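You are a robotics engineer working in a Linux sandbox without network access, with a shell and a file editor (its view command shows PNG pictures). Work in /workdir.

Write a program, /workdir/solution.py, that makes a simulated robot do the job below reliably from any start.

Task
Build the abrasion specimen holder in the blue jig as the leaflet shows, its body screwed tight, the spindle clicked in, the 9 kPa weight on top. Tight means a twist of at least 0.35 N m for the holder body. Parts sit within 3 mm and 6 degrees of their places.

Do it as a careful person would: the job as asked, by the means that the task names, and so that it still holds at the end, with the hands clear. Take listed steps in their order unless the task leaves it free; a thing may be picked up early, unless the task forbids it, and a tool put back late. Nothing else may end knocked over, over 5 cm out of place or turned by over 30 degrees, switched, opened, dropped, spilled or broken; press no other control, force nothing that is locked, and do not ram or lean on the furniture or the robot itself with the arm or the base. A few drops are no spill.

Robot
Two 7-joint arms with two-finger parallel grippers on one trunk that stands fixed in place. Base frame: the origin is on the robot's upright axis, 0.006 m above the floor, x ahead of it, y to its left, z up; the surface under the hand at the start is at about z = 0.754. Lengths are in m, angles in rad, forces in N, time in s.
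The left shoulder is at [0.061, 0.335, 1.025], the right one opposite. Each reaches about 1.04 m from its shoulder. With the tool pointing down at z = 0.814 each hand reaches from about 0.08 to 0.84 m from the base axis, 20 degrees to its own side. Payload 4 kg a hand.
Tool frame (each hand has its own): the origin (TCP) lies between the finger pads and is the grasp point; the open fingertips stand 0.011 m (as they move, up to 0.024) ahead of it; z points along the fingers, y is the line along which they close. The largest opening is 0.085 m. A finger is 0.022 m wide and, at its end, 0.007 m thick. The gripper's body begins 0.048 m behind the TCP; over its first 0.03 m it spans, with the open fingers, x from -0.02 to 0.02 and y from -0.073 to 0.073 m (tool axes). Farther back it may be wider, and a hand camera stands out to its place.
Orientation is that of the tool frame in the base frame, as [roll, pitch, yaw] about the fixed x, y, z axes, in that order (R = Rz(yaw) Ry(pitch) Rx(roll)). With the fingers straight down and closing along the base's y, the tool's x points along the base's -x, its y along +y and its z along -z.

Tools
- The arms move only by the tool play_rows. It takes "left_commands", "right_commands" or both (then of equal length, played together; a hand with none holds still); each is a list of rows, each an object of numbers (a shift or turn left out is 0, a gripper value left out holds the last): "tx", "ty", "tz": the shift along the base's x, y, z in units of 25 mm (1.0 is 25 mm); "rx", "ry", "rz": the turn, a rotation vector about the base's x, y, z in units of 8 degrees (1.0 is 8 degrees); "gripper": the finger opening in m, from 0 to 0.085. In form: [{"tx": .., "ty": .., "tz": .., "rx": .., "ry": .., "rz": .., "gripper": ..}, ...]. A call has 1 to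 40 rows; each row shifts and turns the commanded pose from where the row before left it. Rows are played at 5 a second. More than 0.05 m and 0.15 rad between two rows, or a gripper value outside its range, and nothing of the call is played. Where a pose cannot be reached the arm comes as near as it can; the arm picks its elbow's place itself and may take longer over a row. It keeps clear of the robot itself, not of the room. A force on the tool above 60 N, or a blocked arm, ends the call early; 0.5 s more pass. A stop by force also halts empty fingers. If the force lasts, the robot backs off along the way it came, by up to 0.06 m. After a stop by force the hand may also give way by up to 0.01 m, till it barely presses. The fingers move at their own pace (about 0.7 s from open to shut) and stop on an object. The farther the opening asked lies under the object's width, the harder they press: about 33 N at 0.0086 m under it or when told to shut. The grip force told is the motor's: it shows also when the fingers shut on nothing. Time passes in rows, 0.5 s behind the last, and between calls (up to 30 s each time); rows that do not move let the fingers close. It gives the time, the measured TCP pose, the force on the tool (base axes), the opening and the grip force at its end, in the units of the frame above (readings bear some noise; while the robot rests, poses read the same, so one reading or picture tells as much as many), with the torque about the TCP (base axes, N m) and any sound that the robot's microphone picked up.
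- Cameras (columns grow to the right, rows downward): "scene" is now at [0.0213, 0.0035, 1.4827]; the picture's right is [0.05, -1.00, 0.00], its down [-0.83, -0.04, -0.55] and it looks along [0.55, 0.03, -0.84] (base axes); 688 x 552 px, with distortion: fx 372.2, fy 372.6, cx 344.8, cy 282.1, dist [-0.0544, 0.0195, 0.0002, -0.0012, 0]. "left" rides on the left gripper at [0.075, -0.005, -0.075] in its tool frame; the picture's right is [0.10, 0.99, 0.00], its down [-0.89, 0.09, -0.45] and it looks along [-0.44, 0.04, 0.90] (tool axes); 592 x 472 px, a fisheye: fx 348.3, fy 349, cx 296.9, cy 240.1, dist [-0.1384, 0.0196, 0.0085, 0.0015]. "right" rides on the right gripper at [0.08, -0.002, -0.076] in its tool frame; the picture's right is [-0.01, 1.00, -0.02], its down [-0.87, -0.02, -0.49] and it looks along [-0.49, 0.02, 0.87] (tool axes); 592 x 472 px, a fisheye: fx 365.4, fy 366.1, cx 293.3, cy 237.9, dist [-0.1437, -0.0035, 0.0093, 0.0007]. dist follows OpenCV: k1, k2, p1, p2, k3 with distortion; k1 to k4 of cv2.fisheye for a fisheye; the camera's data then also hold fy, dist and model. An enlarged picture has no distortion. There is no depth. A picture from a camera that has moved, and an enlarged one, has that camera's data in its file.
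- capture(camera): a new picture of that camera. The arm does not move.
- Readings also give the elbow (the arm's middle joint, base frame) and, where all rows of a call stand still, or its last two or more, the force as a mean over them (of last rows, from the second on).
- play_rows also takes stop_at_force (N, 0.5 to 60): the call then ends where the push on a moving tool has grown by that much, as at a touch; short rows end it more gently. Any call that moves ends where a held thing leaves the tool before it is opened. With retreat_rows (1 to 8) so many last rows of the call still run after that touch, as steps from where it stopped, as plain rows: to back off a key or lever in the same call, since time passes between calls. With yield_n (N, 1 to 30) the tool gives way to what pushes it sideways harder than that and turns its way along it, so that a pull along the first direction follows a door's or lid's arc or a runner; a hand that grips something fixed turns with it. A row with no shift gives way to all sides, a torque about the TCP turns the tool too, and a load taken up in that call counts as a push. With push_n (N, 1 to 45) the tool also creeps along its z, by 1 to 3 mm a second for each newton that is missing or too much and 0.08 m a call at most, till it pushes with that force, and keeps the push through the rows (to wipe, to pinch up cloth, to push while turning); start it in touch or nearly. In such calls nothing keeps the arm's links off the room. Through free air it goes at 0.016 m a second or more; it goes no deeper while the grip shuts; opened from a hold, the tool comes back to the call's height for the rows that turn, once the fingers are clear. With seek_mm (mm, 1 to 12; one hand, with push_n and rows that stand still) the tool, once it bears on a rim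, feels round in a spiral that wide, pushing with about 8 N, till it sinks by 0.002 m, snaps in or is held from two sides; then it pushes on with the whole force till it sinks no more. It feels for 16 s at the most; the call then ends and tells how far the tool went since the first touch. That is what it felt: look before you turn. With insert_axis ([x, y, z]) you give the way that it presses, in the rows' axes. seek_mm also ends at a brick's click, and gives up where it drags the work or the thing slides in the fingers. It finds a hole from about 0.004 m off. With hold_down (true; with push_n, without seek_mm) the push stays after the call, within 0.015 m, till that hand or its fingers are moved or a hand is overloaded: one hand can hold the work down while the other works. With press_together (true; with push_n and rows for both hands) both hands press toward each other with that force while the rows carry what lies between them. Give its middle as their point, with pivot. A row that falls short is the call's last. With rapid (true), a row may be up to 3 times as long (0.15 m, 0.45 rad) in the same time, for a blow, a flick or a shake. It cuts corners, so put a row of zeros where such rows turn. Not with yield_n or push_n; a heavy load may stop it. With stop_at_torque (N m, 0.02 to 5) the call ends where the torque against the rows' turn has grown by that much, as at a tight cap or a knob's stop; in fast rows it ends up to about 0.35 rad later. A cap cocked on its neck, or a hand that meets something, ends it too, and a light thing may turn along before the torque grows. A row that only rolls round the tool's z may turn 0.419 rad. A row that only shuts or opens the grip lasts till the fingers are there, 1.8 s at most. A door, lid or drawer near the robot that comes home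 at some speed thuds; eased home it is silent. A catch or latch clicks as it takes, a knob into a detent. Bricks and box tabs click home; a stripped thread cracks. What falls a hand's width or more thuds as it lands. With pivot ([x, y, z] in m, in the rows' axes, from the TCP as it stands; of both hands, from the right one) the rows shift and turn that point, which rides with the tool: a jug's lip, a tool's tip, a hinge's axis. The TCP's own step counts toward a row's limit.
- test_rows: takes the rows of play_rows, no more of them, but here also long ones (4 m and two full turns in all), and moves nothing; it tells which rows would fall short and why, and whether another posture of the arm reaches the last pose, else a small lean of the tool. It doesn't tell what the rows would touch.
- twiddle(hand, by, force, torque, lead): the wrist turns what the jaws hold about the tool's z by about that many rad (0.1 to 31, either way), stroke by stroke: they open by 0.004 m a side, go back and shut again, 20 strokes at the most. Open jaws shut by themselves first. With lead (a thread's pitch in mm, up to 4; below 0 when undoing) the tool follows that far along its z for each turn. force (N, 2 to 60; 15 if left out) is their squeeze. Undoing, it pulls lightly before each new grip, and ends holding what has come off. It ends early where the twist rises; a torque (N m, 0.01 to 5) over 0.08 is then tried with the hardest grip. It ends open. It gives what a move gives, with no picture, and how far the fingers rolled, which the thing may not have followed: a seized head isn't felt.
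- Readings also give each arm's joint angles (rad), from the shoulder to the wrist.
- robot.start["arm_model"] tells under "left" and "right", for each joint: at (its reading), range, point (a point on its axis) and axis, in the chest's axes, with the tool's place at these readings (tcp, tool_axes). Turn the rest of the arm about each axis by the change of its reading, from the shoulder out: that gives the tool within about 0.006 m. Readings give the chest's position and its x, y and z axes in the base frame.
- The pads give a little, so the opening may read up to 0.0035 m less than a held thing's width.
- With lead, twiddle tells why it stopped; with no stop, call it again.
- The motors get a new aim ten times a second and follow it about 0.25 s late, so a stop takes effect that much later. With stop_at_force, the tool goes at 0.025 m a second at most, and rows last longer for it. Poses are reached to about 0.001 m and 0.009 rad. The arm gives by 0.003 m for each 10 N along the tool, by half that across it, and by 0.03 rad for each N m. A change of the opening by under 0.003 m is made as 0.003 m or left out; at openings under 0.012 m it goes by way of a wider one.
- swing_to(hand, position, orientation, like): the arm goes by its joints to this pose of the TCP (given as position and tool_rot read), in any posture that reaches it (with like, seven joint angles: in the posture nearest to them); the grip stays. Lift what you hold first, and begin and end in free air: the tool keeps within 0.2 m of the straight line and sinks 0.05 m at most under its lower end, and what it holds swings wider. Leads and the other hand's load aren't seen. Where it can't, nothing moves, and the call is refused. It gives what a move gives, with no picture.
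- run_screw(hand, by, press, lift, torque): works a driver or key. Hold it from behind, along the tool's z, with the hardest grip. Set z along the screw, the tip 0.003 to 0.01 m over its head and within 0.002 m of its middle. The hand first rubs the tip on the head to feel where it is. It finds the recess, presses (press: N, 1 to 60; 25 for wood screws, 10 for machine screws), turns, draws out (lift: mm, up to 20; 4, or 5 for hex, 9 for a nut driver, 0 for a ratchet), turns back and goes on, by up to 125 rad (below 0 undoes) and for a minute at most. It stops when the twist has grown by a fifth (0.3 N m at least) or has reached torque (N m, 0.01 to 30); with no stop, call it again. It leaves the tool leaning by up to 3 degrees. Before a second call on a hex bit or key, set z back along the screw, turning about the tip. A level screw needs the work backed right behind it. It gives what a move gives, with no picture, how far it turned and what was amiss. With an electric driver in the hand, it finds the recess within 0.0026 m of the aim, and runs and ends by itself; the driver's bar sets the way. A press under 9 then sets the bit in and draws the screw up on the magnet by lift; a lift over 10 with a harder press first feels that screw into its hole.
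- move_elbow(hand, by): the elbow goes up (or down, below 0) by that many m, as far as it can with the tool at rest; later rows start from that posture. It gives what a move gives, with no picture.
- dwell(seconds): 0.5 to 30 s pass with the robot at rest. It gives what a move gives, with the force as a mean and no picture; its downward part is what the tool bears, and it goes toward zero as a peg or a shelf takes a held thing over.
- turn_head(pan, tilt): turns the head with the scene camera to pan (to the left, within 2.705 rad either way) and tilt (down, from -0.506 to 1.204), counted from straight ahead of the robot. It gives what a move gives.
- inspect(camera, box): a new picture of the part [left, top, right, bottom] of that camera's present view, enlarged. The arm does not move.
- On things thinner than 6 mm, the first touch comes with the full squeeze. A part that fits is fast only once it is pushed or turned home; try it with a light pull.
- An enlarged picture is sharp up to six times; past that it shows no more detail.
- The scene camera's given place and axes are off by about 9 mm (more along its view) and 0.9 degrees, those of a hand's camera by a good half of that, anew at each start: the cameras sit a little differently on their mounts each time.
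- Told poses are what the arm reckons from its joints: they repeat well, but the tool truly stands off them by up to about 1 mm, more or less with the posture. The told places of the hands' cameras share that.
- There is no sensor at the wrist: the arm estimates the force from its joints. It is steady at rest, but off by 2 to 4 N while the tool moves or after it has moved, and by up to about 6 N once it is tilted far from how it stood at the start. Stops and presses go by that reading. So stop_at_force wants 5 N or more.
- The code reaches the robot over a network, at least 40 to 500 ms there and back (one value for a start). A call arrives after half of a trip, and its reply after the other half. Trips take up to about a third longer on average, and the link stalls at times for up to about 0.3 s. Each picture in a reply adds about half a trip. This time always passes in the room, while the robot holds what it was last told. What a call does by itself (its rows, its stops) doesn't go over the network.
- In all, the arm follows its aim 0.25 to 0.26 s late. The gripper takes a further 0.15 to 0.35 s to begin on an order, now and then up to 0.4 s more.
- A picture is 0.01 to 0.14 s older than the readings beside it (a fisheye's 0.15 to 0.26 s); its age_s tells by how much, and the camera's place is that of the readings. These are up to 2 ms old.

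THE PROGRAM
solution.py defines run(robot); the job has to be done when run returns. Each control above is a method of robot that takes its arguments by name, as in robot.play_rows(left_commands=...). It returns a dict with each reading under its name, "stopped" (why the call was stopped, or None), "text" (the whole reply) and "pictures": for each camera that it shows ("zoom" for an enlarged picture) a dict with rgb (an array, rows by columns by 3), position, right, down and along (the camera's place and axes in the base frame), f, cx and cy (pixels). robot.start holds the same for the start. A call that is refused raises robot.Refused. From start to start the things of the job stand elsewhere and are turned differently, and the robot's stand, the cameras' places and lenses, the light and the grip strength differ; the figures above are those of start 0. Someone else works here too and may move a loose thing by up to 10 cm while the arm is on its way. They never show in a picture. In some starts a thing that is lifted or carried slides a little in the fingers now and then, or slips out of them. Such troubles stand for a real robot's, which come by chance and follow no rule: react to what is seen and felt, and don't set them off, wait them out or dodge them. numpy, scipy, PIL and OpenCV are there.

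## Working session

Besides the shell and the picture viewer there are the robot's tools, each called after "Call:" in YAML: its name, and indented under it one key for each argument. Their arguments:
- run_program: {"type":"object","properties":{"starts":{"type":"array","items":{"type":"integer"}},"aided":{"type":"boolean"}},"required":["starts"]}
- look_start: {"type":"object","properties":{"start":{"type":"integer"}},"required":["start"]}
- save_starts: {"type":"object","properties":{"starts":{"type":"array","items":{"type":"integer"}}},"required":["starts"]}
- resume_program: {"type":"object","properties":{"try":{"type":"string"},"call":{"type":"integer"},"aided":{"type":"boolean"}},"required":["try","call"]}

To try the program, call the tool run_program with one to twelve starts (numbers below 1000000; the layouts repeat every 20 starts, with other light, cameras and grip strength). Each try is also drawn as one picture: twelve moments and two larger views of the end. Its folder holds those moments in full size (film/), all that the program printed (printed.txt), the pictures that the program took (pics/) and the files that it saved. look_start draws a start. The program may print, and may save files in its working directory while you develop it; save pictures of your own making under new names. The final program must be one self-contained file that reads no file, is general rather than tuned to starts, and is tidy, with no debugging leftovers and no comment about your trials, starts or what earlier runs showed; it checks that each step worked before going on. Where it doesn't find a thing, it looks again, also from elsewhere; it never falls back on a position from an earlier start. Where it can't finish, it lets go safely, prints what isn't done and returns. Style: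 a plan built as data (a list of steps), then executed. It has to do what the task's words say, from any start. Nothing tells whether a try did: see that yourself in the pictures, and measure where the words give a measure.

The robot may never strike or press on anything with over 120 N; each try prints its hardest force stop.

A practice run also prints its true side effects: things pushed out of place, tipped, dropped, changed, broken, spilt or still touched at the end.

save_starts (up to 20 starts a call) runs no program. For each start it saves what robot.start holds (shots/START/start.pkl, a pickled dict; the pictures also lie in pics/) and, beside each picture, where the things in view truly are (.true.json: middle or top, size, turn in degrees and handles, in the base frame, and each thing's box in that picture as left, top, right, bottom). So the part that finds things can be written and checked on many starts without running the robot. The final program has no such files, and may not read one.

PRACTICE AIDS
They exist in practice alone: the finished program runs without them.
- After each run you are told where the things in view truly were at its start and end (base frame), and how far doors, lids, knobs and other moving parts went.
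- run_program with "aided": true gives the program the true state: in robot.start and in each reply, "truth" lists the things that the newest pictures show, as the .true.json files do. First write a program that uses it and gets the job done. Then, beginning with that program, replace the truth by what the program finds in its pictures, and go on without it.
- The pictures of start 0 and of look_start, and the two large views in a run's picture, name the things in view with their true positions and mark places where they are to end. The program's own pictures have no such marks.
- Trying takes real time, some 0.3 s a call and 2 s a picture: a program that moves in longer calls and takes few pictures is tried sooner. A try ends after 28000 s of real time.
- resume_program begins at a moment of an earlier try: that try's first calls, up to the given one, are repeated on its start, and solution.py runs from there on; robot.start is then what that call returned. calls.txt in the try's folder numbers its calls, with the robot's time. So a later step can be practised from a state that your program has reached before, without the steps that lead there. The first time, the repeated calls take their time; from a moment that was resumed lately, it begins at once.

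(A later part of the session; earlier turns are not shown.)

```bash
cd /workdir; R=$(ls -d runs/* | tail -1); echo $R; cat $R/dbg.txt | cut -c1-450; tail -1 $R/calls.txt
```

```text
runs/010_start8
[2] t=250 twiddle {'hand': 'right', 'by': 3.0, 'force': 25, 'torque': 0.5, 'lead': 1.5}  ['fingers rolled: 3.002', 'strokes: 2']
[2] [ 0.4707 -0.1248  0.8393] -1.002 0.0691 [-1.0, 0.1, 0.5] [-0.23, -0.14, -0.07] None
[3]    truth holder body [0.47, -0.125, 0.835] [0.055, 0.053, 0.038] 161.0 0 [0.816, 0.853]
[3]    truth clamp ring [0.47, -0.125, 0.81] [0.049, 0.056, 0.017] 19.0 0 [0.802, 0.819]
[4] t=270 twiddle {'hand': 'right', 'by': 3.0, 'force': 25, 'torque': 0.5, 'lead': 1.5}  ['fingers rolled: 3.002', 'strokes: 3']
[4] [ 0.4705 -0.1252  0.8392] -1.9130000000000003 0.0684 [-0.4, 0.4, 0.0] [-0.04, -0.07, -0.02] None
[5]    truth holder body [0.47, -0.125, 0.834] [0.055, 0.053, 0.038] -11.0 0 [0.815, 0.853]
[5]    truth clamp ring [0.47, -0.125, 0.81] [0.049, 0.056, 0.017] 18.0 0 [0.802, 0.819]
[6] t=287 twiddle {'hand': 'right', 'by': 3.0, 'force': 25, 'torque': 0.5, 'lead': 1.5}  ['fingers rolled: 3.002', 'strokes: 2']
[6] [ 0.47   -0.1256  0.8387] -2.824 0.0676 [-0.8, 0.3, -0.1] [0.05, -0.33, -0.08] None
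[7]    truth holder body [0.47, -0.125, 0.833] [0.055, 0.053, 0.038] 177.0 0 [0.815, 0.852]
[7]    truth clamp ring [0.47, -0.125, 0.81] [0.049, 0.056, 0.017] 18.0 0 [0.802, 0.819]
[8] t=312 twiddle {'hand': 'right', 'by': 3.0, 'force': 25, 'torque': 0.5, 'lead': 1.5}  ['fingers rolled: 3.002', 'strokes: 3']
[8] [ 0.47   -0.1256  0.8383] -2.685 0.0684 [-1.5, -0.3, -0.4] [-0.08, -0.19, -0.06] None
[9]    truth holder body [0.47, -0.125, 0.833] [0.055, 0.053, 0.038] 5.0 0 [0.814, 0.851]
[9]    truth clamp ring [0.47, -0.125, 0.81] [0.049, 0.056, 0.017] 18.0 0 [0.802, 0.819]
[10] t=337 twiddle {'hand': 'right', 'by': 3.0, 'force': 25, 'torque': 0.5, 'lead': 1.5}  ['fingers rolled: 3.002', 'strokes: 3']
[10] [ 0.4697 -0.1256  0.8384] -2.548 0.0684 [-0.6, 1.0, 0.5] [-0.09, -0.15, -0.05] None
[11]    truth holder body [0.47, -0.125, 0.832] [0.055, 0.053, 0.038] -167.0 0 [0.813, 0.851]
[11]    truth clamp ring [0.47, -0.125, 0.81] [0.049, 0.056, 0.017] 18.0 0 [0.802, 0.819]
[12] t=363 twiddle {'hand': 'right', 'by': 3.0, 'force': 25, 'torque': 0.5, 'lead': 1.5}  ['fingers rolled: 3.002', 'strokes: 3']
[12] [ 0.4702 -0.1249  0.8385] -2.41 0.0688 [-0.6, 0.3, -0.5] [-0.11, -0.13, -0.07] None
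[13]    truth holder body [0.47, -0.125, 0.831] [0.055, 0.053, 0.038] 22.0 0 [0.812, 0.85]
[13]    truth clamp ring [0.47, -0.125, 0.81] [0.049, 0.056, 0.017] 18.0 0 [0.802, 0.819]
[14] t=388 twiddle {'hand': 'right', 'by': 3.0, 'force': 25, 'torque': 0.5, 'lead': 1.5}  ['fingers rolled: 3.002', 'strokes: 3']
[14] [ 0.4697 -0.1248  0.8387] -2.267 0.0688 [0.4, -0.2, 0.2] [-0.19, 0.15, -0.3] None
[15]    truth holder body [0.47, -0.125, 0.831] [0.055, 0.053, 0.038] -149.0 0 [0.812, 0.849]
[15]    truth clamp ring [0.47, -0.125, 0.81] [0.049, 0.056, 0.017] 18.0 0 [0.802, 0.819]
[16] t=404 twiddle {'hand': 'right', 'by': 3.0, 'force': 25, 'torque': 0.5, 'lead': 1.5} STOP ['fingers rolled: 0.646', 'strokes: 2', 'stopped: the twist at the wrist rose to the torque asked for']
[16] [ 0.4701 -0.1255  0.8391] -1.9880000000000002 0.0679 [-1.1, 1.6, -0.4] [-0.21, -0.16, 0.07] the twist at the wrist rose to the torque asked for
[17]    truth holder body [0.47, -0.126, 0.83] [0.055, 0.053, 0.038] 169.0 0 [0.812, 0.849]
[17]    truth clamp ring [0.47, -0.126, 0.81] [0.049, 0.056, 0.017] 22.0 0 [0.802, 0.819]
[20] body [-0.0003 -0.0024  0.0102] 0.8204864207503728
[26] measure spindle [0.3584 0.1635 1.5375] 0.9743105584396979 0.9556417822045215 0.7208386250658331
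[34] grip 0.0076 32.9 width 0.007794484467517584 [-0.7, -0.2, -0.8]
[35] inhand [ 0.1293  0.1549 91.1666] [ 0.0019  0.0021 -1.    ] 0.6688164589154965 0.0076 [-0.7, -0.2, -0.8]
[36] [-0.1, -0.3, -1.0]
[38] inhand [ 0.0107  0.4567 91.3131] [-0.      0.0068 -1.    ] 0.6356282350137151 0.0076 [0.4, 0.7, -1.1]
[38]    truth holder spindle [0.448, 0.038, 0.947] [0.018, 0.018, 0.097] -133.0 0 [0.899, 0.996]
[40] inhand [-0.074  -0.0212 91.2697] [ 0.0018  0.0084 -1.    ] 0.6368123199735938 0.0076 [-0.3, 1.1, -0.2]
[42]    truth holder spindle [0.47, -0.127, 0.9] [0.018, 0.018, 0.097] -162.0 0 [0.851, 0.949]
[43] t=437 play_rows {'stop_at_force': 6} STOP ['stopped in row 20 (right hand): force']
[43] spindle seat [  0.2076   0.8392 -10.5649] [0.0, 1.2, 0.1]
[44] push 5 [  0.6076   1.0392 -10.7649] [-0.7, 0.7, 5.2] []
[45] t=440 play_rows {'push_n': 10}  ['heard: snap']
[45] push 10 [  0.4076   1.0392 -11.9649] [-2.2, 1.3, 9.2] []
[46] push 15 [  0.5076   1.0392 -11.9649] [-3.5, 0.6, 15.0] []
[47] push 20 [  0.6076   1.0392 -11.9649] [-4.6, 0.2, 18.8] []
[48] push 25 [  0.7076   1.1392 -11.9649] [-6.0, -0.4, 24.6] []
[49] push 30 [  0.8076   1.1392 -13.4649] [-8.1, -0.6, 28.3] []
[50] push 36 [  0.9076   1.1392 -13.4649] [-9.9, -1.3, 35.9] []
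[51] push 42 [  1.1076   1.2392 -13.4649] [-11.2, -1.8, 41.5] []
[52] inhand [-0.4716  0.1549 90.8999] [-0.0035 -0.0033 -1.    ] 0.6135757088528785 0.0076 [-11.2, -1.8, 41.5]
[52]    truth holder spindle [0.471, -0.126, 0.885] [0.018, 0.018, 0.097] -162.0 0 [0.837, 0.934]
[53] t=450 play_rows {'stop_at_force': 5} STOP ['stopped in row 2 (right hand): force']
[53] pull [  0.6076   0.7392 -13.4649] [-0.8, 2.1, 0.2]
[54] inhand [-0.3508  0.297  90.8122] [-0.0063 -0.0109 -0.9999] 0.6904125338058793 0.0076 [-0.8, 2.1, 0.2]
[54]    truth holder spindle [0.471, -0.126, 0.885] [0.018, 0.018, 0.097] -162.0 0 [0.837, 0.934]
228 449.8 s inspect
```

```bash
cd /workdir && ls -la dev runs && cat dev/a_geo.py
```

```text
dev:
total 76
drwxr-xr-x 2 agent agent  4096 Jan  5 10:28 .
drwxr-xr-x 8 agent agent  4096 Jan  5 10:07 ..
-rw-r--r-- 1 agent agent  5347 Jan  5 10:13 a_geo.py
-rw-r--r-- 1 agent agent 11784 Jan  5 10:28 b_model.py
-rw-r--r-- 1 agent agent  1757 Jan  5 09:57 base0.py
-rw-r--r-- 1 agent agent  7261 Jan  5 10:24 d_arm.py
-rw-r--r-- 1 agent agent  2492 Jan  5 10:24 ld.py
-rw-r--r-- 1 agent agent   115 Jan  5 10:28 mk.sh
-rw-r--r-- 1 agent agent   776 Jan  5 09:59 mont.py
-rw-r--r-- 1 agent agent   329 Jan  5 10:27 show.py
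-rw-r--r-- 1 agent agent  4202 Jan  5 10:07 x_arm0.py
-rw-r--r-- 1 agent agent  3194 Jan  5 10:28 x_exp1.py
-rw-r--r-- 1 agent agent  1322 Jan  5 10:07 x_jig0.py
-rw-r--r-- 1 agent agent  1141 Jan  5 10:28 z_dbg.py

runs:
total 64
drwxr-xr-x 16 agent agent 4096 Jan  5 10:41 .
drwxr-xr-x  8 agent agent 4096 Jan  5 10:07 ..
drwxr-xr-x  4 agent agent 4096 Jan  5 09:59 002_start8
drwxr-xr-x  4 agent agent 4096 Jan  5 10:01 003_start8
drwxr-xr-x  4 agent agent 4096 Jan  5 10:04 004_start1
drwxr-xr-x  4 agent agent 4096 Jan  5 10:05 004_start11
drwxr-xr-x  4 agent agent 4096 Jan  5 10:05 004_start2
drwxr-xr-x  4 agent agent 4096 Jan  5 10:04 004_start4
drwxr-xr-x  4 agent agent 4096 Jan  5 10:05 004_start6
drwxr-xr-x  4 agent agent 4096 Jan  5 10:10 005_start1
drwxr-xr-x  4 agent agent 4096 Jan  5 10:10 005_start8
drwxr-xr-x  4 agent agent 4096 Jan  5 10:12 006_start8
drwxr-xr-x  4 agent agent 4096 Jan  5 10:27 007_start8
drwxr-xr-x  4 agent agent 4096 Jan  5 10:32 008_start8
drwxr-xr-x  4 agent agent 4096 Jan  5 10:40 009_start8
drwxr-xr-x  4 agent agent 4096 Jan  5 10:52 010_start8
import itertools
from dataclasses import dataclass, replace
from functools import cached_property

import cv2
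import numpy as np
from scipy import ndimage
from scipy.spatial.transform import Rotation

MM = 0.001
UP = np.array([0.0, 0.0, 1.0])


class Setback(Exception):
    """Something did not go as intended; the step may be tried again."""


# ---------------------------------------------------------------- geometry

def wrap(angle, period=2 * np.pi):
    return (angle + period / 2) % period - period / 2


def turn(vector):
    return Rotation.from_rotvec(vector).as_matrix()


def turn_between(start, end):
    return Rotation.from_matrix(end @ start.T).as_rotvec()


def unit(vectors):
    return vectors / (np.linalg.norm(vectors, axis=-1, keepdims=True) + 1e-12)


def bearing(vector):
    return float(np.arctan2(vector[1], vector[0]))


def level(angle):
    return np.array([np.cos(angle), np.sin(angle), 0.0])


def at_height(point, z):
    return np.array([point[0], point[1], z])


def apart(a, b):
    return float(np.hypot(a[0] - b[0], a[1] - b[1]))


def tool_axes(heading, lean=0.0):
    """Fingers down with the camera towards heading, then leaned about the closing line."""
    return turn(UP * heading) @ np.diag([1.0, -1.0, -1.0]) @ turn([0.0, lean, 0.0])


class View:
    """A picture and its camera; mount corrects the told place (three shifts, three turns)."""

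    def __init__(self, picture, mount=None, tool=None):
        self.data = picture
        self.rgb = np.asarray(picture["rgb"])
        self.mount = np.zeros(6) if mount is None else mount
        self.tool = tool
        self.edge_fields = {}

    @cached_property
    def tones(self):
        return np.log(cv2.GaussianBlur(self.rgb.astype(np.float32), (0, 0), 0.9) + 30)

    @cached_property
    def grain(self):
        return max(2.0 * float(np.median(np.linalg.norm(np.gradient(self.tones, axis=0), axis=-1))), 0.008)

    def edge_field(self, blur):
        """Per pixel a complex number: its size tells how distinct an edge is, its angle twice the edge's normal."""
        if blur not in self.edge_fields:
            down, right = np.gradient(cv2.GaussianBlur(self.tones, (0, 0), blur * 0.8), axis=(0, 1))
            doubled = np.sum((right + 1j * down)**2, axis=-1)
            self.edge_fields[blur] = doubled / (abs(doubled) + (1.5 * self.grain)**2 / blur)
        return self.edge_fields[blur]

    def camera(self):
        axes = np.array([self.data["right"], self.data["down"], self.data["along"]]).T
        return np.asarray(self.data["position"]) + axes @ self.mount[:3], axes @ turn(self.mount[3:])

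    def project(self, points):
        eye, axes = self.camera()
        x, y, z = np.moveaxis((np.asarray(points) - eye) @ axes, -1, 0)
        k = self.data.get("dist")
        if self.data.get("model") == "fisheye":
            r = np.hypot(x, y) + 1e-12
            t = np.minimum(np.arctan2(r, z), 1.35)
            gain = t * (1 + k[0] * t**2 + k[1] * t**4 + k[2] * t**6 + k[3] * t**8) / r
            a, b = x * gain, y * gain
        else:
            a, b = x / np.maximum(z, 1e-3), y / np.maximum(z, 1e-3)
            if k is not None:
                r2 = a * a + b * b
                gain = 1 + k[0] * r2 + k[1] * r2**2 + k[4] * r2**3
                a, b = (a * gain + 2 * k[2] * a * b + k[3] * (r2 + 2 * a * a),
                        b * gain + k[2] * (r2 + 2 * b * b) + 2 * k[3] * a * b)
        return np.stack([self.data["f"] * a + self.data["cx"],
                         self.data.get("fy", self.data["f"]) * b + self.data["cy"]], axis=-1)

    def rays(self, pixels):
        d = self.data
        lens = np.array([[d["f"], 0, d["cx"]], [0, d.get("fy", d["f"]), d["cy"]], [0, 0, 1]], float)
        pixels = np.asarray(pixels, float).reshape(-1, 1, 2)
        undo = cv2.fisheye.undistortPoints if d.get("model") == "fisheye" else cv2.undistortPoints
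        flat = undo(pixels, lens, np.asarray(d.get("dist", np.zeros(4)), float)).reshape(-1, 2)
        return unit(np.c_[flat, np.ones(len(flat))] @ self.camera()[1].T)

    def on_plane(self, pixels, z):
        eye, rays = self.camera()[0], self.rays(pixels)
        return eye + rays * ((z - eye[2]) / np.minimum(rays[:, 2:], -1e-3))

    def pixels_per_metre(self, point):
        eye, axes = self.camera()
        return self.data["f"] / max((point - eye) @ axes[:, 2], 0.02)

    def holds(self, pixels, margin=0.0):
        size = np.array(self.rgb.shape[1::-1]) - 1
        return np.all((pixels >= margin) & (pixels <= size - margin), axis=-1)

    def sample(self, points, image=None):
        pixels = self.project(points).astype(np.float32)
        return cv2.remap(self.rgb if image is None else image, pixels[..., 0], pixels[..., 1], cv2.INTER_LINEAR)


def plane_grid(centre, half, pitch):
    steps = np.arange(-round(half / pitch), round(half / pitch) + 1) * pitch
    x, y = np.meshgrid(steps, steps, indexing="ij")
    return np.stack([x, y, np.zeros_like(x)], axis=-1) + centre


def crossing(eyes, rays):
    """The point nearest to several rays, and its largest distance from them."""
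    across = [np.eye(3) - np.outer(ray, ray) for ray in rays]
    point = np.linalg.lstsq(sum(across), sum(a @ e for a, e in zip(across, eyes)), rcond=None)[0]
    return point, max(np.linalg.norm(a @ (point - e)) for a, e in zip(across, eyes))
```

```bash
cd /workdir && cat dev/b_model.py
```

```text
# ---------------------------------------------------------------- shapes (nominal sizes in mm)

@dataclass(frozen=True)
class Slab:
    """A round or many-sided layer of a part, with an optional bore and chamfers at its top."""
    outer: float
    low: float
    high: float
    inner: float = 0.0
    bevel: float = 0.0
    lead_in: float = 0.0
    sides: int = 0
    bore_sides: int = 0
    aspect: float = 1.0

    def spread(self, x, y, sides):
        if not sides:
            return np.hypot(x, y)
        angles = np.arange(sides // 2) * 2 * np.pi / sides
        return np.max([abs(x * np.cos(a) + y / self.aspect * np.sin(a)) for a in angles], axis=0)

    def contains(self, points):
        x, y, z = np.moveaxis(points, -1, 0)
        depth = self.high - z
        inside = (z > self.low) & (depth > 0)
        inside &= self.spread(x, y, self.sides) < self.outer - 0.15 - np.maximum(self.bevel - depth, 0)
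        if self.inner:
            inside &= self.spread(x, y, self.bore_sides) > self.inner + 0.15 + np.maximum(self.lead_in - depth, 0)
        return inside

    def loops(self):
        outer = {(self.outer, self.low), (self.outer, self.high - self.bevel), (self.outer - self.bevel, self.high)}
        inner = {(self.inner, self.high - self.lead_in), (self.inner + self.lead_in, self.high)}
        has_rim = self.inner and self.sides == self.bore_sides
        return ([(*loop, self.sides) for loop in sorted(outer)]
                + [(*loop, self.bore_sides) for loop in sorted(inner) if has_rim])

    def loop_points(self, radius, z, sides):
        if not sides:
            angles = np.linspace(0, 2 * np.pi, int(24 + 2 * radius), endpoint=False)
            outward = np.c_[np.cos(angles), np.sin(angles), 0 * angles]
            return radius * outward + z * UP, np.cross(UP, outward)
        angles = np.repeat(np.arange(sides), 16) * 2 * np.pi / sides
        outward = np.c_[np.cos(angles), np.sin(angles), 0 * angles]
        along = np.cross(UP, outward)
        shares = np.tile(np.linspace(-0.9, 0.9, 16), sides)[:, None] * np.tan(np.pi / sides)
        return radius * (outward + shares * along) * [1, self.aspect, 1] + z * UP, along

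    def edges(self, eye):
        """Points and directions along the rims, and along the flanks as they show from the eye."""
        edges = [self.loop_points(*loop) for loop in self.loops()]
        distance = np.hypot(eye[0], eye[1])
        if not self.sides and self.high - self.low > 5 and distance > 1.2 * self.outer:
            heights = np.arange(self.low + 1, self.high - self.bevel - 0.5, 1.5)[:, None] * UP
            for side in (-1, 1):
                flank = self.outer * level(bearing(eye) + side * np.arccos(self.outer / distance))
                edges.append((flank + heights, np.tile(UP, (len(heights), 1))))
        return edges


@dataclass(frozen=True)
class Shape:
    name: str
    colour: str
    slabs: tuple

    @property
    def height(self):
        return max(slab.high for slab in self.slabs)

    @property
    def radius(self):
        return max(slab.outer / (np.cos(np.pi / slab.sides) if slab.sides else 1) for slab in self.slabs)


JIG = Shape("jig", "blue", (Slab(49.3, 1, 10, sides=4, aspect=0.898),
                            Slab(33, 10, 16.3, inner=25.5, lead_in=2, sides=6, bore_sides=6)))
RING = Shape("clamp ring", "grey", (Slab(25, 0, 7, inner=19.6, sides=6), Slab(19.6, 0, 2.7, inner=14),
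                                    Slab(22.5, 7, 17.5, inner=19.6, lead_in=1.5)))
CLOTH = Shape("cloth specimen", "red", (Slab(19, 0, 1.5),))
FOAM = Shape("foam disc", "yellow", (Slab(19, 0, 3),))
INSERT = Shape("brass insert", "brass", (Slab(18.3, 0, 3), Slab(6.3, 3, 26, bevel=0.8)))
BODY = Shape("holder body", "black", (Slab(27.8, 0, 15), Slab(12.5, 15, 39, inner=4.3, lead_in=1.2)))
SPINDLE = Shape("spindle", "grey", (Slab(4, 0, 12), Slab(7, 12, 15), Slab(4, 15, 65), Slab(9, 65, 68.5),
                                    Slab(4, 68.5, 100, bevel=1.8)))
WEIGHT = Shape("9 kPa weight", "grey", (Slab(27.5, 0, 21, inner=4.5, lead_in=1.5),))


@dataclass(frozen=True, eq=False)
class Thing:
    """A shape at a place: the middle of its foot, its axes, and its scale in width and in height."""
    shape: Shape
    foot: np.ndarray
    axes: np.ndarray
    wide: float
    tall: float
    match: float = 0.0

    @property
    def scale(self):
        return MM * np.array([self.wide, self.wide, self.tall])

    @property
    def radius(self):
        return self.shape.radius * self.wide * MM

    @property
    def tilt(self):
        return float(np.arccos(np.clip(self.axes[2, 2], -1, 1)))

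    @property
    def yaw(self):
        return bearing(self.axes[:, 0])

    @property
    def middle(self):
        return self.on_axis(self.shape.height / 2)

    @property
    def top(self):
        return self.on_axis(self.shape.height)

    def on_axis(self, height):
        return self.to_base(UP * height)

    def to_base(self, points):
        return self.foot + (points * self.scale) @ self.axes.T

    def to_own(self, points):
        return (points - self.foot) @ self.axes / self.scale

    def contains(self, points):
        own = self.to_own(points)
        return np.any([slab.contains(own) for slab in self.shape.slabs], axis=0)

    def changed(self, by):
        """Shifted (three numbers), turned (three) and rescaled (two)."""
        return replace(self, foot=self.foot + by[:3], axes=turn(by[3:6]) @ self.axes,
                       wide=self.wide + by[6], tall=self.tall + by[7])

    def hull(self):
        return self.to_base(np.vstack([slab.loop_points(slab.outer, z, slab.sides)[0]
                                       for slab in self.shape.slabs for z in (slab.low, slab.high)]))

    def seen_edges(self, view, hiders=()):
        """The edge points in sight (own frame), their pixels, and the directions across them in the picture."""
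        eye = view.camera()[0]
        edges = [edge for slab in self.shape.slabs for edge in slab.edges(self.to_own(eye))]
        own, along = (np.vstack(column) for column in zip(*edges))
        points = self.to_base(own)
        pixels = view.project(points)
        sight = points[:, None] + unit(eye - points)[:, None] * SIGHT_STEPS[:, None]
        seen = view.holds(pixels, 4)
        for body in (self, *hiders, *([view.tool] if view.tool else [])):
            seen &= ~body.contains(sight).any(axis=1)
        across = unit(view.project(self.to_base(own + 0.1 * along)) - pixels)[:, ::-1] * [1, -1]
        return own[seen], pixels[seen], across[seen]


SIGHT_STEPS = np.r_[np.arange(0.5, 10, 0.7), np.arange(10, 130, 2.5)] * MM


# ---------------------------------------------------------------- fitting shapes to pictures

def nearest_edges(view, pixels, across, reach):
    """For each pixel, the offset across to the likeliest edge in the picture, and how distinct that is."""
    steps = np.arange(-np.ceil(reach) - 2, np.ceil(reach) + 3)
    beside = np.linspace(-3, 3, 5)[:, None] * (across[:, ::-1] * [-1, 1])[:, None, None]
    grid = (pixels[:, None, None] + steps[:, None, None] * across[:, None, None] + beside).astype(np.float32)
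    strips = cv2.remap(view.tones, grid.reshape(len(pixels), -1, 2), None, cv2.INTER_LINEAR,
                       borderMode=cv2.BORDER_REPLICATE)
    profile = strips.reshape(*grid.shape[:3], 3).mean(axis=2)
    slope = np.linalg.norm(profile[:, 2:] - profile[:, :-2], axis=-1) / 2
    before, here, after = slope[:, :-2], slope[:, 1:-1], slope[:, 2:]
    distinct = ((here >= before) & (here > after)) * here**2 / (here**2 + view.grain**2)
    best = np.arange(len(pixels)), np.argmax(distinct * here**0.25 * np.exp(-(steps[2:-2] / reach)**2), axis=1)
    bend = np.minimum(before[best] - 2 * here[best] + after[best], -1e-9)
    return steps[2:-2][best[1]] + np.clip(0.5 * (before[best] - after[best]) / bend, -1, 1), distinct[best]


def fit(guess, views, leeway, hiders=(), reaches=(2.5, 1.6, 1.0, 0.7, 0.5, 0.4), mount_leeway=np.zeros(6)):
    """Fit a thing to the edges in the views.

    The columns of leeway are the changes (see Thing.changed) that count as one standard deviation.
    With mount_leeway, the camera mount that the views share is corrected too, in place.
    """
    own_count = leeway.shape[1]
    shared = own_count + 6
    mount = views[0].mount
    first_mount = mount.copy()
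    state = np.zeros(shared + 2 * len(views))
    thing, match = guess, 0.0
    for reach in reaches:
        slopes, misses, weights = [], [], []
        for index, view in enumerate(views):
            own, pixels, across = thing.seen_edges(view, hiders)
            if len(own) < 10:
                return replace(guess, match=0.0)
            gain = view.pixels_per_metre(thing.middle) * MM
            slack = slice(shared + 2 * index, shared + 2 * index + 2)
            offsets, distinct = nearest_edges(view, pixels + state[slack] * VIEW_SLACK * gain, across,
                                              max(reach * gain, 1.5))
            moved = [view.project(thing.changed(0.01 * change).to_base(own)) for change in leeway.T]
            moved += [View(view.data, view.mount + 0.01 * change).project(thing.to_base(own))
                      for change in np.diag(mount_leeway)]
            slope = np.zeros((len(own), len(state)))
            slope[:, :shared] = np.sum((np.array(moved) - pixels) * across, axis=-1).T / (0.01 * gain)
            slope[:, slack] = across * VIEW_SLACK
            slopes.append(slope)
            misses.append(offsets / gain)
            weights.append(distinct)
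        slope, miss, distinct = np.vstack(slopes), np.concatenate(misses), np.concatenate(weights)
        step = np.zeros(len(state))
        for _ in range(4):
            weight = distinct / (1 + ((miss - slope @ step) / (0.35 * reach))**2) / max(reach, 0.5)**2
            step = np.linalg.solve(slope.T * weight @ slope + np.eye(len(state)), slope.T @ (weight * miss) - state)
        state += step
        thing = guess.changed(leeway @ state[:own_count])
        mount[:] = first_mount + mount_leeway * state[own_count:shared]
        match = float(np.mean(distinct * np.exp(-((miss - slope @ step) / (0.8 * reach))**2)))
    return replace(thing, match=match)


VIEW_SLACK = 0.25


def leeway(aside=0.0, up=0.0, tilt=0.0, yaw=0.0, wide=0.0, tall=0.0):
    return np.diag([aside * MM, aside * MM, up * MM, tilt, tilt, yaw, wide, tall])


def edge_evidence(view, pixels, across, blur):
    """How well edges show at these pixels in these directions, from 0 to 1; averaged over the last axis."""
    field = view.edge_field(blur)
    index = np.rint(pixels).astype(int)
    found = field[np.clip(index[..., 1], 0, field.shape[0] - 1), np.clip(index[..., 0], 0, field.shape[1] - 1)]
    wanted = (across[..., 0] + 1j * across[..., 1])**2
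    return np.mean((found * np.conj(wanted)).real * view.holds(pixels), axis=-1)


def slide(guess, view, reach, hiders=(), yaws=(0.0,), pitch=0.8 * MM):
    """The guess, shifted level (and turned by one of the yaws) to where its edges show best."""
    shifts = plane_grid(np.zeros(3), reach, pitch).reshape(-1, 3)
    blur = max(1, round(0.5 * pitch * view.pixels_per_metre(guess.middle)))
    tries = []
    for yaw in yaws:
        thing = replace(guess, axes=turn(UP * yaw) @ guess.axes)
        own, _, across = thing.seen_edges(view, hiders)
        if len(own) >= 10:
            stride = max(1, len(own) // 150)
            pixels = view.project(thing.to_base(own[::stride]) + shifts[:, None])
            scores = edge_evidence(view, pixels, across[::stride], blur)
            tries.append(replace(thing, foot=thing.foot + shifts[scores.argmax()], match=float(scores.max())))
    return max(tries, key=lambda t: t.match, default=replace(guess, match=0.0))
```

```bash
cd /workdir && cat dev/d_arm.py dev/z_dbg.py dev/mk.sh dev/ld.py dev/show.py
```

```text
# ---------------------------------------------------------------- the arms

OPEN = 0.085


def tip_lead(opening):
    """How far the fingertips stand ahead of the TCP; the fingers swing on 57 mm links."""
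    return np.sqrt(0.05715**2 - (opening / 2 - 0.0052)**2) - 0.0327


@dataclass(frozen=True, eq=False)
class Tool:
    """A hand at a pose."""
    position: np.ndarray
    axes: np.ndarray
    opening: float = OPEN

    def to_base(self, points):
        return self.position + points @ self.axes.T

    def to_own(self, points):
        return (points - self.position) @ self.axes

    def contains(self, points):
        x, y, z = np.moveaxis(self.to_own(points), -1, 0)
        outside, behind = abs(y) - self.opening / 2, tip_lead(self.opening) - z
        return (abs(x) < 0.012) & (behind > -0.0005) & (outside > -0.0003) & (outside < 0.013)

    def carrying(self, held):
        """A thing given in the tool's frame, in the base frame."""
        return replace(held, foot=self.to_base(held.foot), axes=self.axes @ held.axes)

    def holding(self, thing):
        """A thing given in the base frame, in the tool's frame."""
        return replace(thing, foot=self.to_own(thing.foot), axes=self.axes.T @ thing.axes)

    def raised(self, by):
        return replace(self, position=self.position + UP * by)


class Link:
    """The robot, with its newest readings."""

    def __init__(self, robot):
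        self.robot = robot
        self.state = dict(robot.start)

    def call(self, name, **arguments):
        try:
            reply = getattr(self.robot, name)(**arguments)
        except self.robot.Refused as refusal:
            raise Setback(f"{name} was refused: {refusal}") from None
        self.state.update(reply)
        return reply

    def enlarge(self, camera, wide, points):
        """An enlarged view of the points, given the camera's present wide view."""
        pixels = wide.project(points)
        low, high = np.maximum(pixels.min(axis=0), 0), np.minimum(pixels.max(axis=0), wide.rgb.shape[1::-1])
        if min(high - low) < 10:
            raise Setback("the place to look at is out of the camera's view")
        reply = self.call("inspect", camera=camera, box=[int(v) for v in (*low, *high)])
        return View(reply["pictures"]["zoom"], wide.mount, wide.tool)


class Arm:
    def __init__(self, link, side):
        self.link, self.side = link, side
        model = link.state["arm_model"][side]
        joints = np.array(model["point"])
        self.shoulder = link.state["chest position"] + joints[1] @ np.array(link.state["chest axes"])
        self.length = np.linalg.norm(joints[3] - joints[1]) + np.linalg.norm(joints[5] - joints[3])
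        self.hand_length = np.linalg.norm(model["tcp"] - joints[5])
        self.roll_sign = -np.sign(np.dot(model["axis"][6], model["tool_axes"][2]))
        self.mount = np.zeros(6)
        self.first_view = View(link.state["pictures"][side], self.mount, self.tool)
        self.aim = self.tool

    def read(self, name):
        return self.link.state[f"{self.side}_{name}"]

    @property
    def tool(self):
        axes = Rotation.from_euler("xyz", self.read("tool_rot")).as_matrix()
        return Tool(np.array(self.read("position")), axes, self.read("grip_width"))

    def wrist(self, tool):
        return tool.position - self.hand_length * tool.axes[:, 2] - self.shoulder

    def roll(self, tool):
        """The last joint's angle for this pose, with the elbow up."""
        along = tool.axes[:, 2]
        upright = turn(unit(np.cross(along, -UP)) * np.arccos(np.clip(-along[2], -1, 1))) @ tool.axes
        return wrap(bearing(upright[:, 0]) - bearing(self.wrist(tool)))

    def spare_reach(self, tool):
        return self.length - 0.008 - np.linalg.norm(self.wrist(tool))

    def play(self, steps, grip=None, **options):
        """Play steps (a shift in m and a turn in rad each) and return the last reply."""
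        names = ("tx", "ty", "tz", "rx", "ry", "rz")
        rows = [dict(zip(names, np.r_[step[:3] / 0.025, np.degrees(step[3:]) / 8].tolist())) for step in steps]
        if grip is not None:
            rows[0]["gripper"] = float(np.clip(grip, 0, OPEN))
        for first in range(0, len(rows), 40):
            reply = self.link.call("play_rows", **{f"{self.side}_commands": rows[first:first + 40]}, **options)
            if reply["stopped"]:
                break
        return reply

    def rest(self, rows=1, **options):
        return self.play([np.zeros(6)] * rows, **options)

    def grip(self, opening):
        self.rest(2, grip=opening)
        return self.tool.opening

    def go(self, goal, pace=0.04, **options):
        """Move straight to the goal, turning the way round that keeps the last joint within its range."""
        start = self.tool
        if (np.linalg.norm(start.position - self.aim.position) < 2 * MM
                and np.linalg.norm(turn_between(start.axes, self.aim.axes)) < 0.015):
            start = self.aim
        roll = self.roll_sign * self.read("joint angles")[6]
        roll += wrap(self.roll(start) - roll)
        swing = self.roll(goal) - roll + wrap(bearing(self.wrist(goal)) - bearing(self.wrist(start)))
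        tip = turn_between(start.axes @ turn(-UP * swing), goal.axes)
        way = goal.position - start.position
        count = int(np.ceil(max(np.linalg.norm(way) / pace, (abs(swing) + np.linalg.norm(tip)) / 0.145, 1)))
        shares = np.cumsum([0, 0.5] + [1] * (count - 1) + [0.5]) / count
        axes = [turn(tip * share) @ start.axes @ turn(-UP * swing * share) for share in shares]
        steps = [np.r_[way * share, turn_between(a, b)] for share, a, b in zip(np.diff(shares), axes, axes[1:])]
        self.aim = goal
        return self.play(steps + [np.zeros(6)], **options)

    def settle(self, goal, point=np.zeros(3), within=0.35 * MM):
        """Work off the joints' dead band until a point of the tool (own frame) is where the goal has it."""
        for _ in range(10):
            tool = self.tool
            miss = goal.to_base(point) - tool.to_base(point)
            twist = turn_between(tool.axes, goal.axes)
            twist *= abs(twist) > 0.008
            if np.linalg.norm(miss * [1, 1, 0.6]) < within and not twist.any():
                return
            if np.linalg.norm(miss) > 8 * MM or np.linalg.norm(twist) > 0.1:
                raise Setback("the hand did not get to its place")
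            self.play([0.6 * np.r_[miss, twist], np.zeros(6)])
            within *= 1.07

    def look(self):
        reply = self.link.call("capture", camera=self.side)
        return View(reply["pictures"][self.side], self.mount, self.tool)

    def look_at(self, thing, margin):
        """An enlarged view of a thing and the margin round it."""
        first, tool = self.first_view, self.tool
        place = {name: tool.axes @ first.tool.axes.T @ first.data[name] for name in ("right", "down", "along")}
        place["position"] = tool.to_base(first.tool.to_own(first.data["position"]))
        around = margin * np.array([level(angle) for angle in np.arange(8) * np.pi / 4])
        points = (thing.hull()[:, None] + around).reshape(-1, 3)
        return self.link.enlarge(self.side, View({**first.data, **place}, self.mount, tool), points)




# ======== dev logging
import pickle as _pk, atexit as _ae
np.set_printoptions(precision=4,suppress=True,linewidth=200)
_LOG=[]; _TXT=[]; _N=[0]; TRUTH={}
def dbg(*a):
    with open('dbg.txt','a') as f: print(f'[{_N[0]}]',*a,file=f)
_call=Link.call
def _logged(self,name,**k):
    r=_call(self,name,**k); _N[0]+=1
    for t in r.get('truth') or []: TRUTH[t['name']]=t
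    extra=[l for l in r['text'].split('\n') if l and not l.startswith(('t:','left_','right_','chest','head pan','taken')) and 'joints allow' not in l and 'has an f' not in l]
    if r['stopped'] or extra: dbg('t=%.0f'%self.state['t'],name,{a:b for a,b in k.items() if 'commands' not in a},'STOP' if r['stopped'] else '',[x.split('; the commanded pose')[0].replace('the force on the tool changed by as much as was asked','force') for x in extra])
    for cam,p in r.get('pictures',{}).items():
        d=dict(p); d['rgb']=cv2.imencode('.png',p['rgb'])[1]
        with open('log.pks','ab') as f: _pk.dump(dict(n=_N[0],cam=k.get('camera'),kind=cam,pic=d,state={a:b for a,b in self.state.items() if a not in('pictures','arm_model','text')}),f)
    return r
Link.call=_logged
cd /workdir; cat dev/a_geo.py dev/b_model.py dev/x_jig0.py dev/d_arm.py dev/z_dbg.py dev/x_exp1.py - > solution.py
import pickle, cv2, numpy as np, sys
sys.path.insert(0,'/workdir/dev')
from mont import mont
np.set_printoptions(precision=4,suppress=True,linewidth=200)
def load(run):
    L=pickle.load(open(f'/workdir/runs/{run}/log.pkl','rb'))
    for e in L: e['pic']['rgb']=cv2.imdecode(e['pic']['rgb'],1)
    return L
def draw(view,things,hiders=(),k=1,gamma=1.0):
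    im=(255*(view.rgb[...,::-1]/255.)**gamma).astype(np.uint8)
    im=cv2.resize(im,None,fx=k,fy=k,interpolation=cv2.INTER_CUBIC)
    for t in things:
        for p in t.seen_edges(view,hiders)[1]:
            cv2.circle(im,tuple(int(x) for x in np.rint(((p+0.5)*k-0.5)*16)),12,(0,255,0),-1,cv2.LINE_AA,4)
    return im
def truth(s):
    import json
    T={}
    for c in ['scene','right','left']:
        for t in json.load(open(f'/workdir/shots/{s%20}/pics/000_{c}.true.json'))['things']: T[t['name']]=t
    return T
def analyse(pairs,reach=0.7,hiders=()):
    """per-loop (dr,dz) residuals; pairs of (thing, view)"""
    acc={}
    for t,v in pairs:
        t=fit(t,[v],leeway(aside=0.3),hiders,reaches=(0.7,0.5))
        own,px,ac=t.seen_edges(v,hiders); g=v.pixels_per_metre(t.middle)*MM
        off,w=nearest_edges(v,px,ac,max(reach*g,1.5))
        sh=np.zeros(2)
        for _ in range(5):
            ww=w/(1+((off-ac@sh)/g/0.2)**2); sh=np.linalg.lstsq(ac*ww[:,None],off*ww,rcond=None)[0]
        off=off-ac@sh
        for sl in t.shape.slabs:
            for r,z,sd in sl.loops():
                P=sl.loop_points(r,z,sd)[0]
                m=np.min(np.linalg.norm(own[:,None]-P,axis=-1),axis=1)<1e-6
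                o=own[m]
                if not len(o): continue
                jr=np.sum((v.project(t.to_base(o*[1+0.1/r,1+0.1/r,1]))-px[m])*ac[m],-1)*10/g
                jz=np.sum((v.project(t.to_base(o+UP*0.1))-px[m])*ac[m],-1)*10/g
                acc.setdefault((r,z),[]).append(np.c_[jr,jz,off[m]/g,w[m]])
    for k,a in acc.items():
        a=np.vstack(a); x=np.zeros(2)
        for _ in range(8):
            w=a[:,3]/(1+((a[:,2]-a[:,:2]@x)/0.15)**2)
            x=np.linalg.solve(a[:,:2].T*w@a[:,:2]+0.05*np.eye(2),a[:,:2].T@(w*a[:,2]))
        print('   loop',k,'-> r %.2f z %.2f'%(k[0]+x[0],k[1]+x[1]),'n',len(a),'q %.2f'%w.mean())
def loads(run):
    L=[]
    with open(f'/workdir/runs/{run}/log.pks','rb') as f:
        while True:
            try: e=pickle.load(f)
            except EOFError: break
            if 'pic' in e: e['pic']['rgb']=cv2.imdecode(e['pic']['rgb'],1)
            L.append(e)
    return L
exec(open('/workdir/dev/ld.py').read())
run=sys.argv[1]; ns=[]
for a in sys.argv[4:]:
    ns+=list(range(int(a.split('-')[0]),int(a.split('-')[-1])+1))
L=[e for e in loads(run) if e['n'] in ns and 'pic' in e]
mont([e['pic']['rgb'][...,::-1] for e in L],int(sys.argv[2]),'/workdir/tmp/a.png',int(sys.argv[3]),[e['n'] for e in L])
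```

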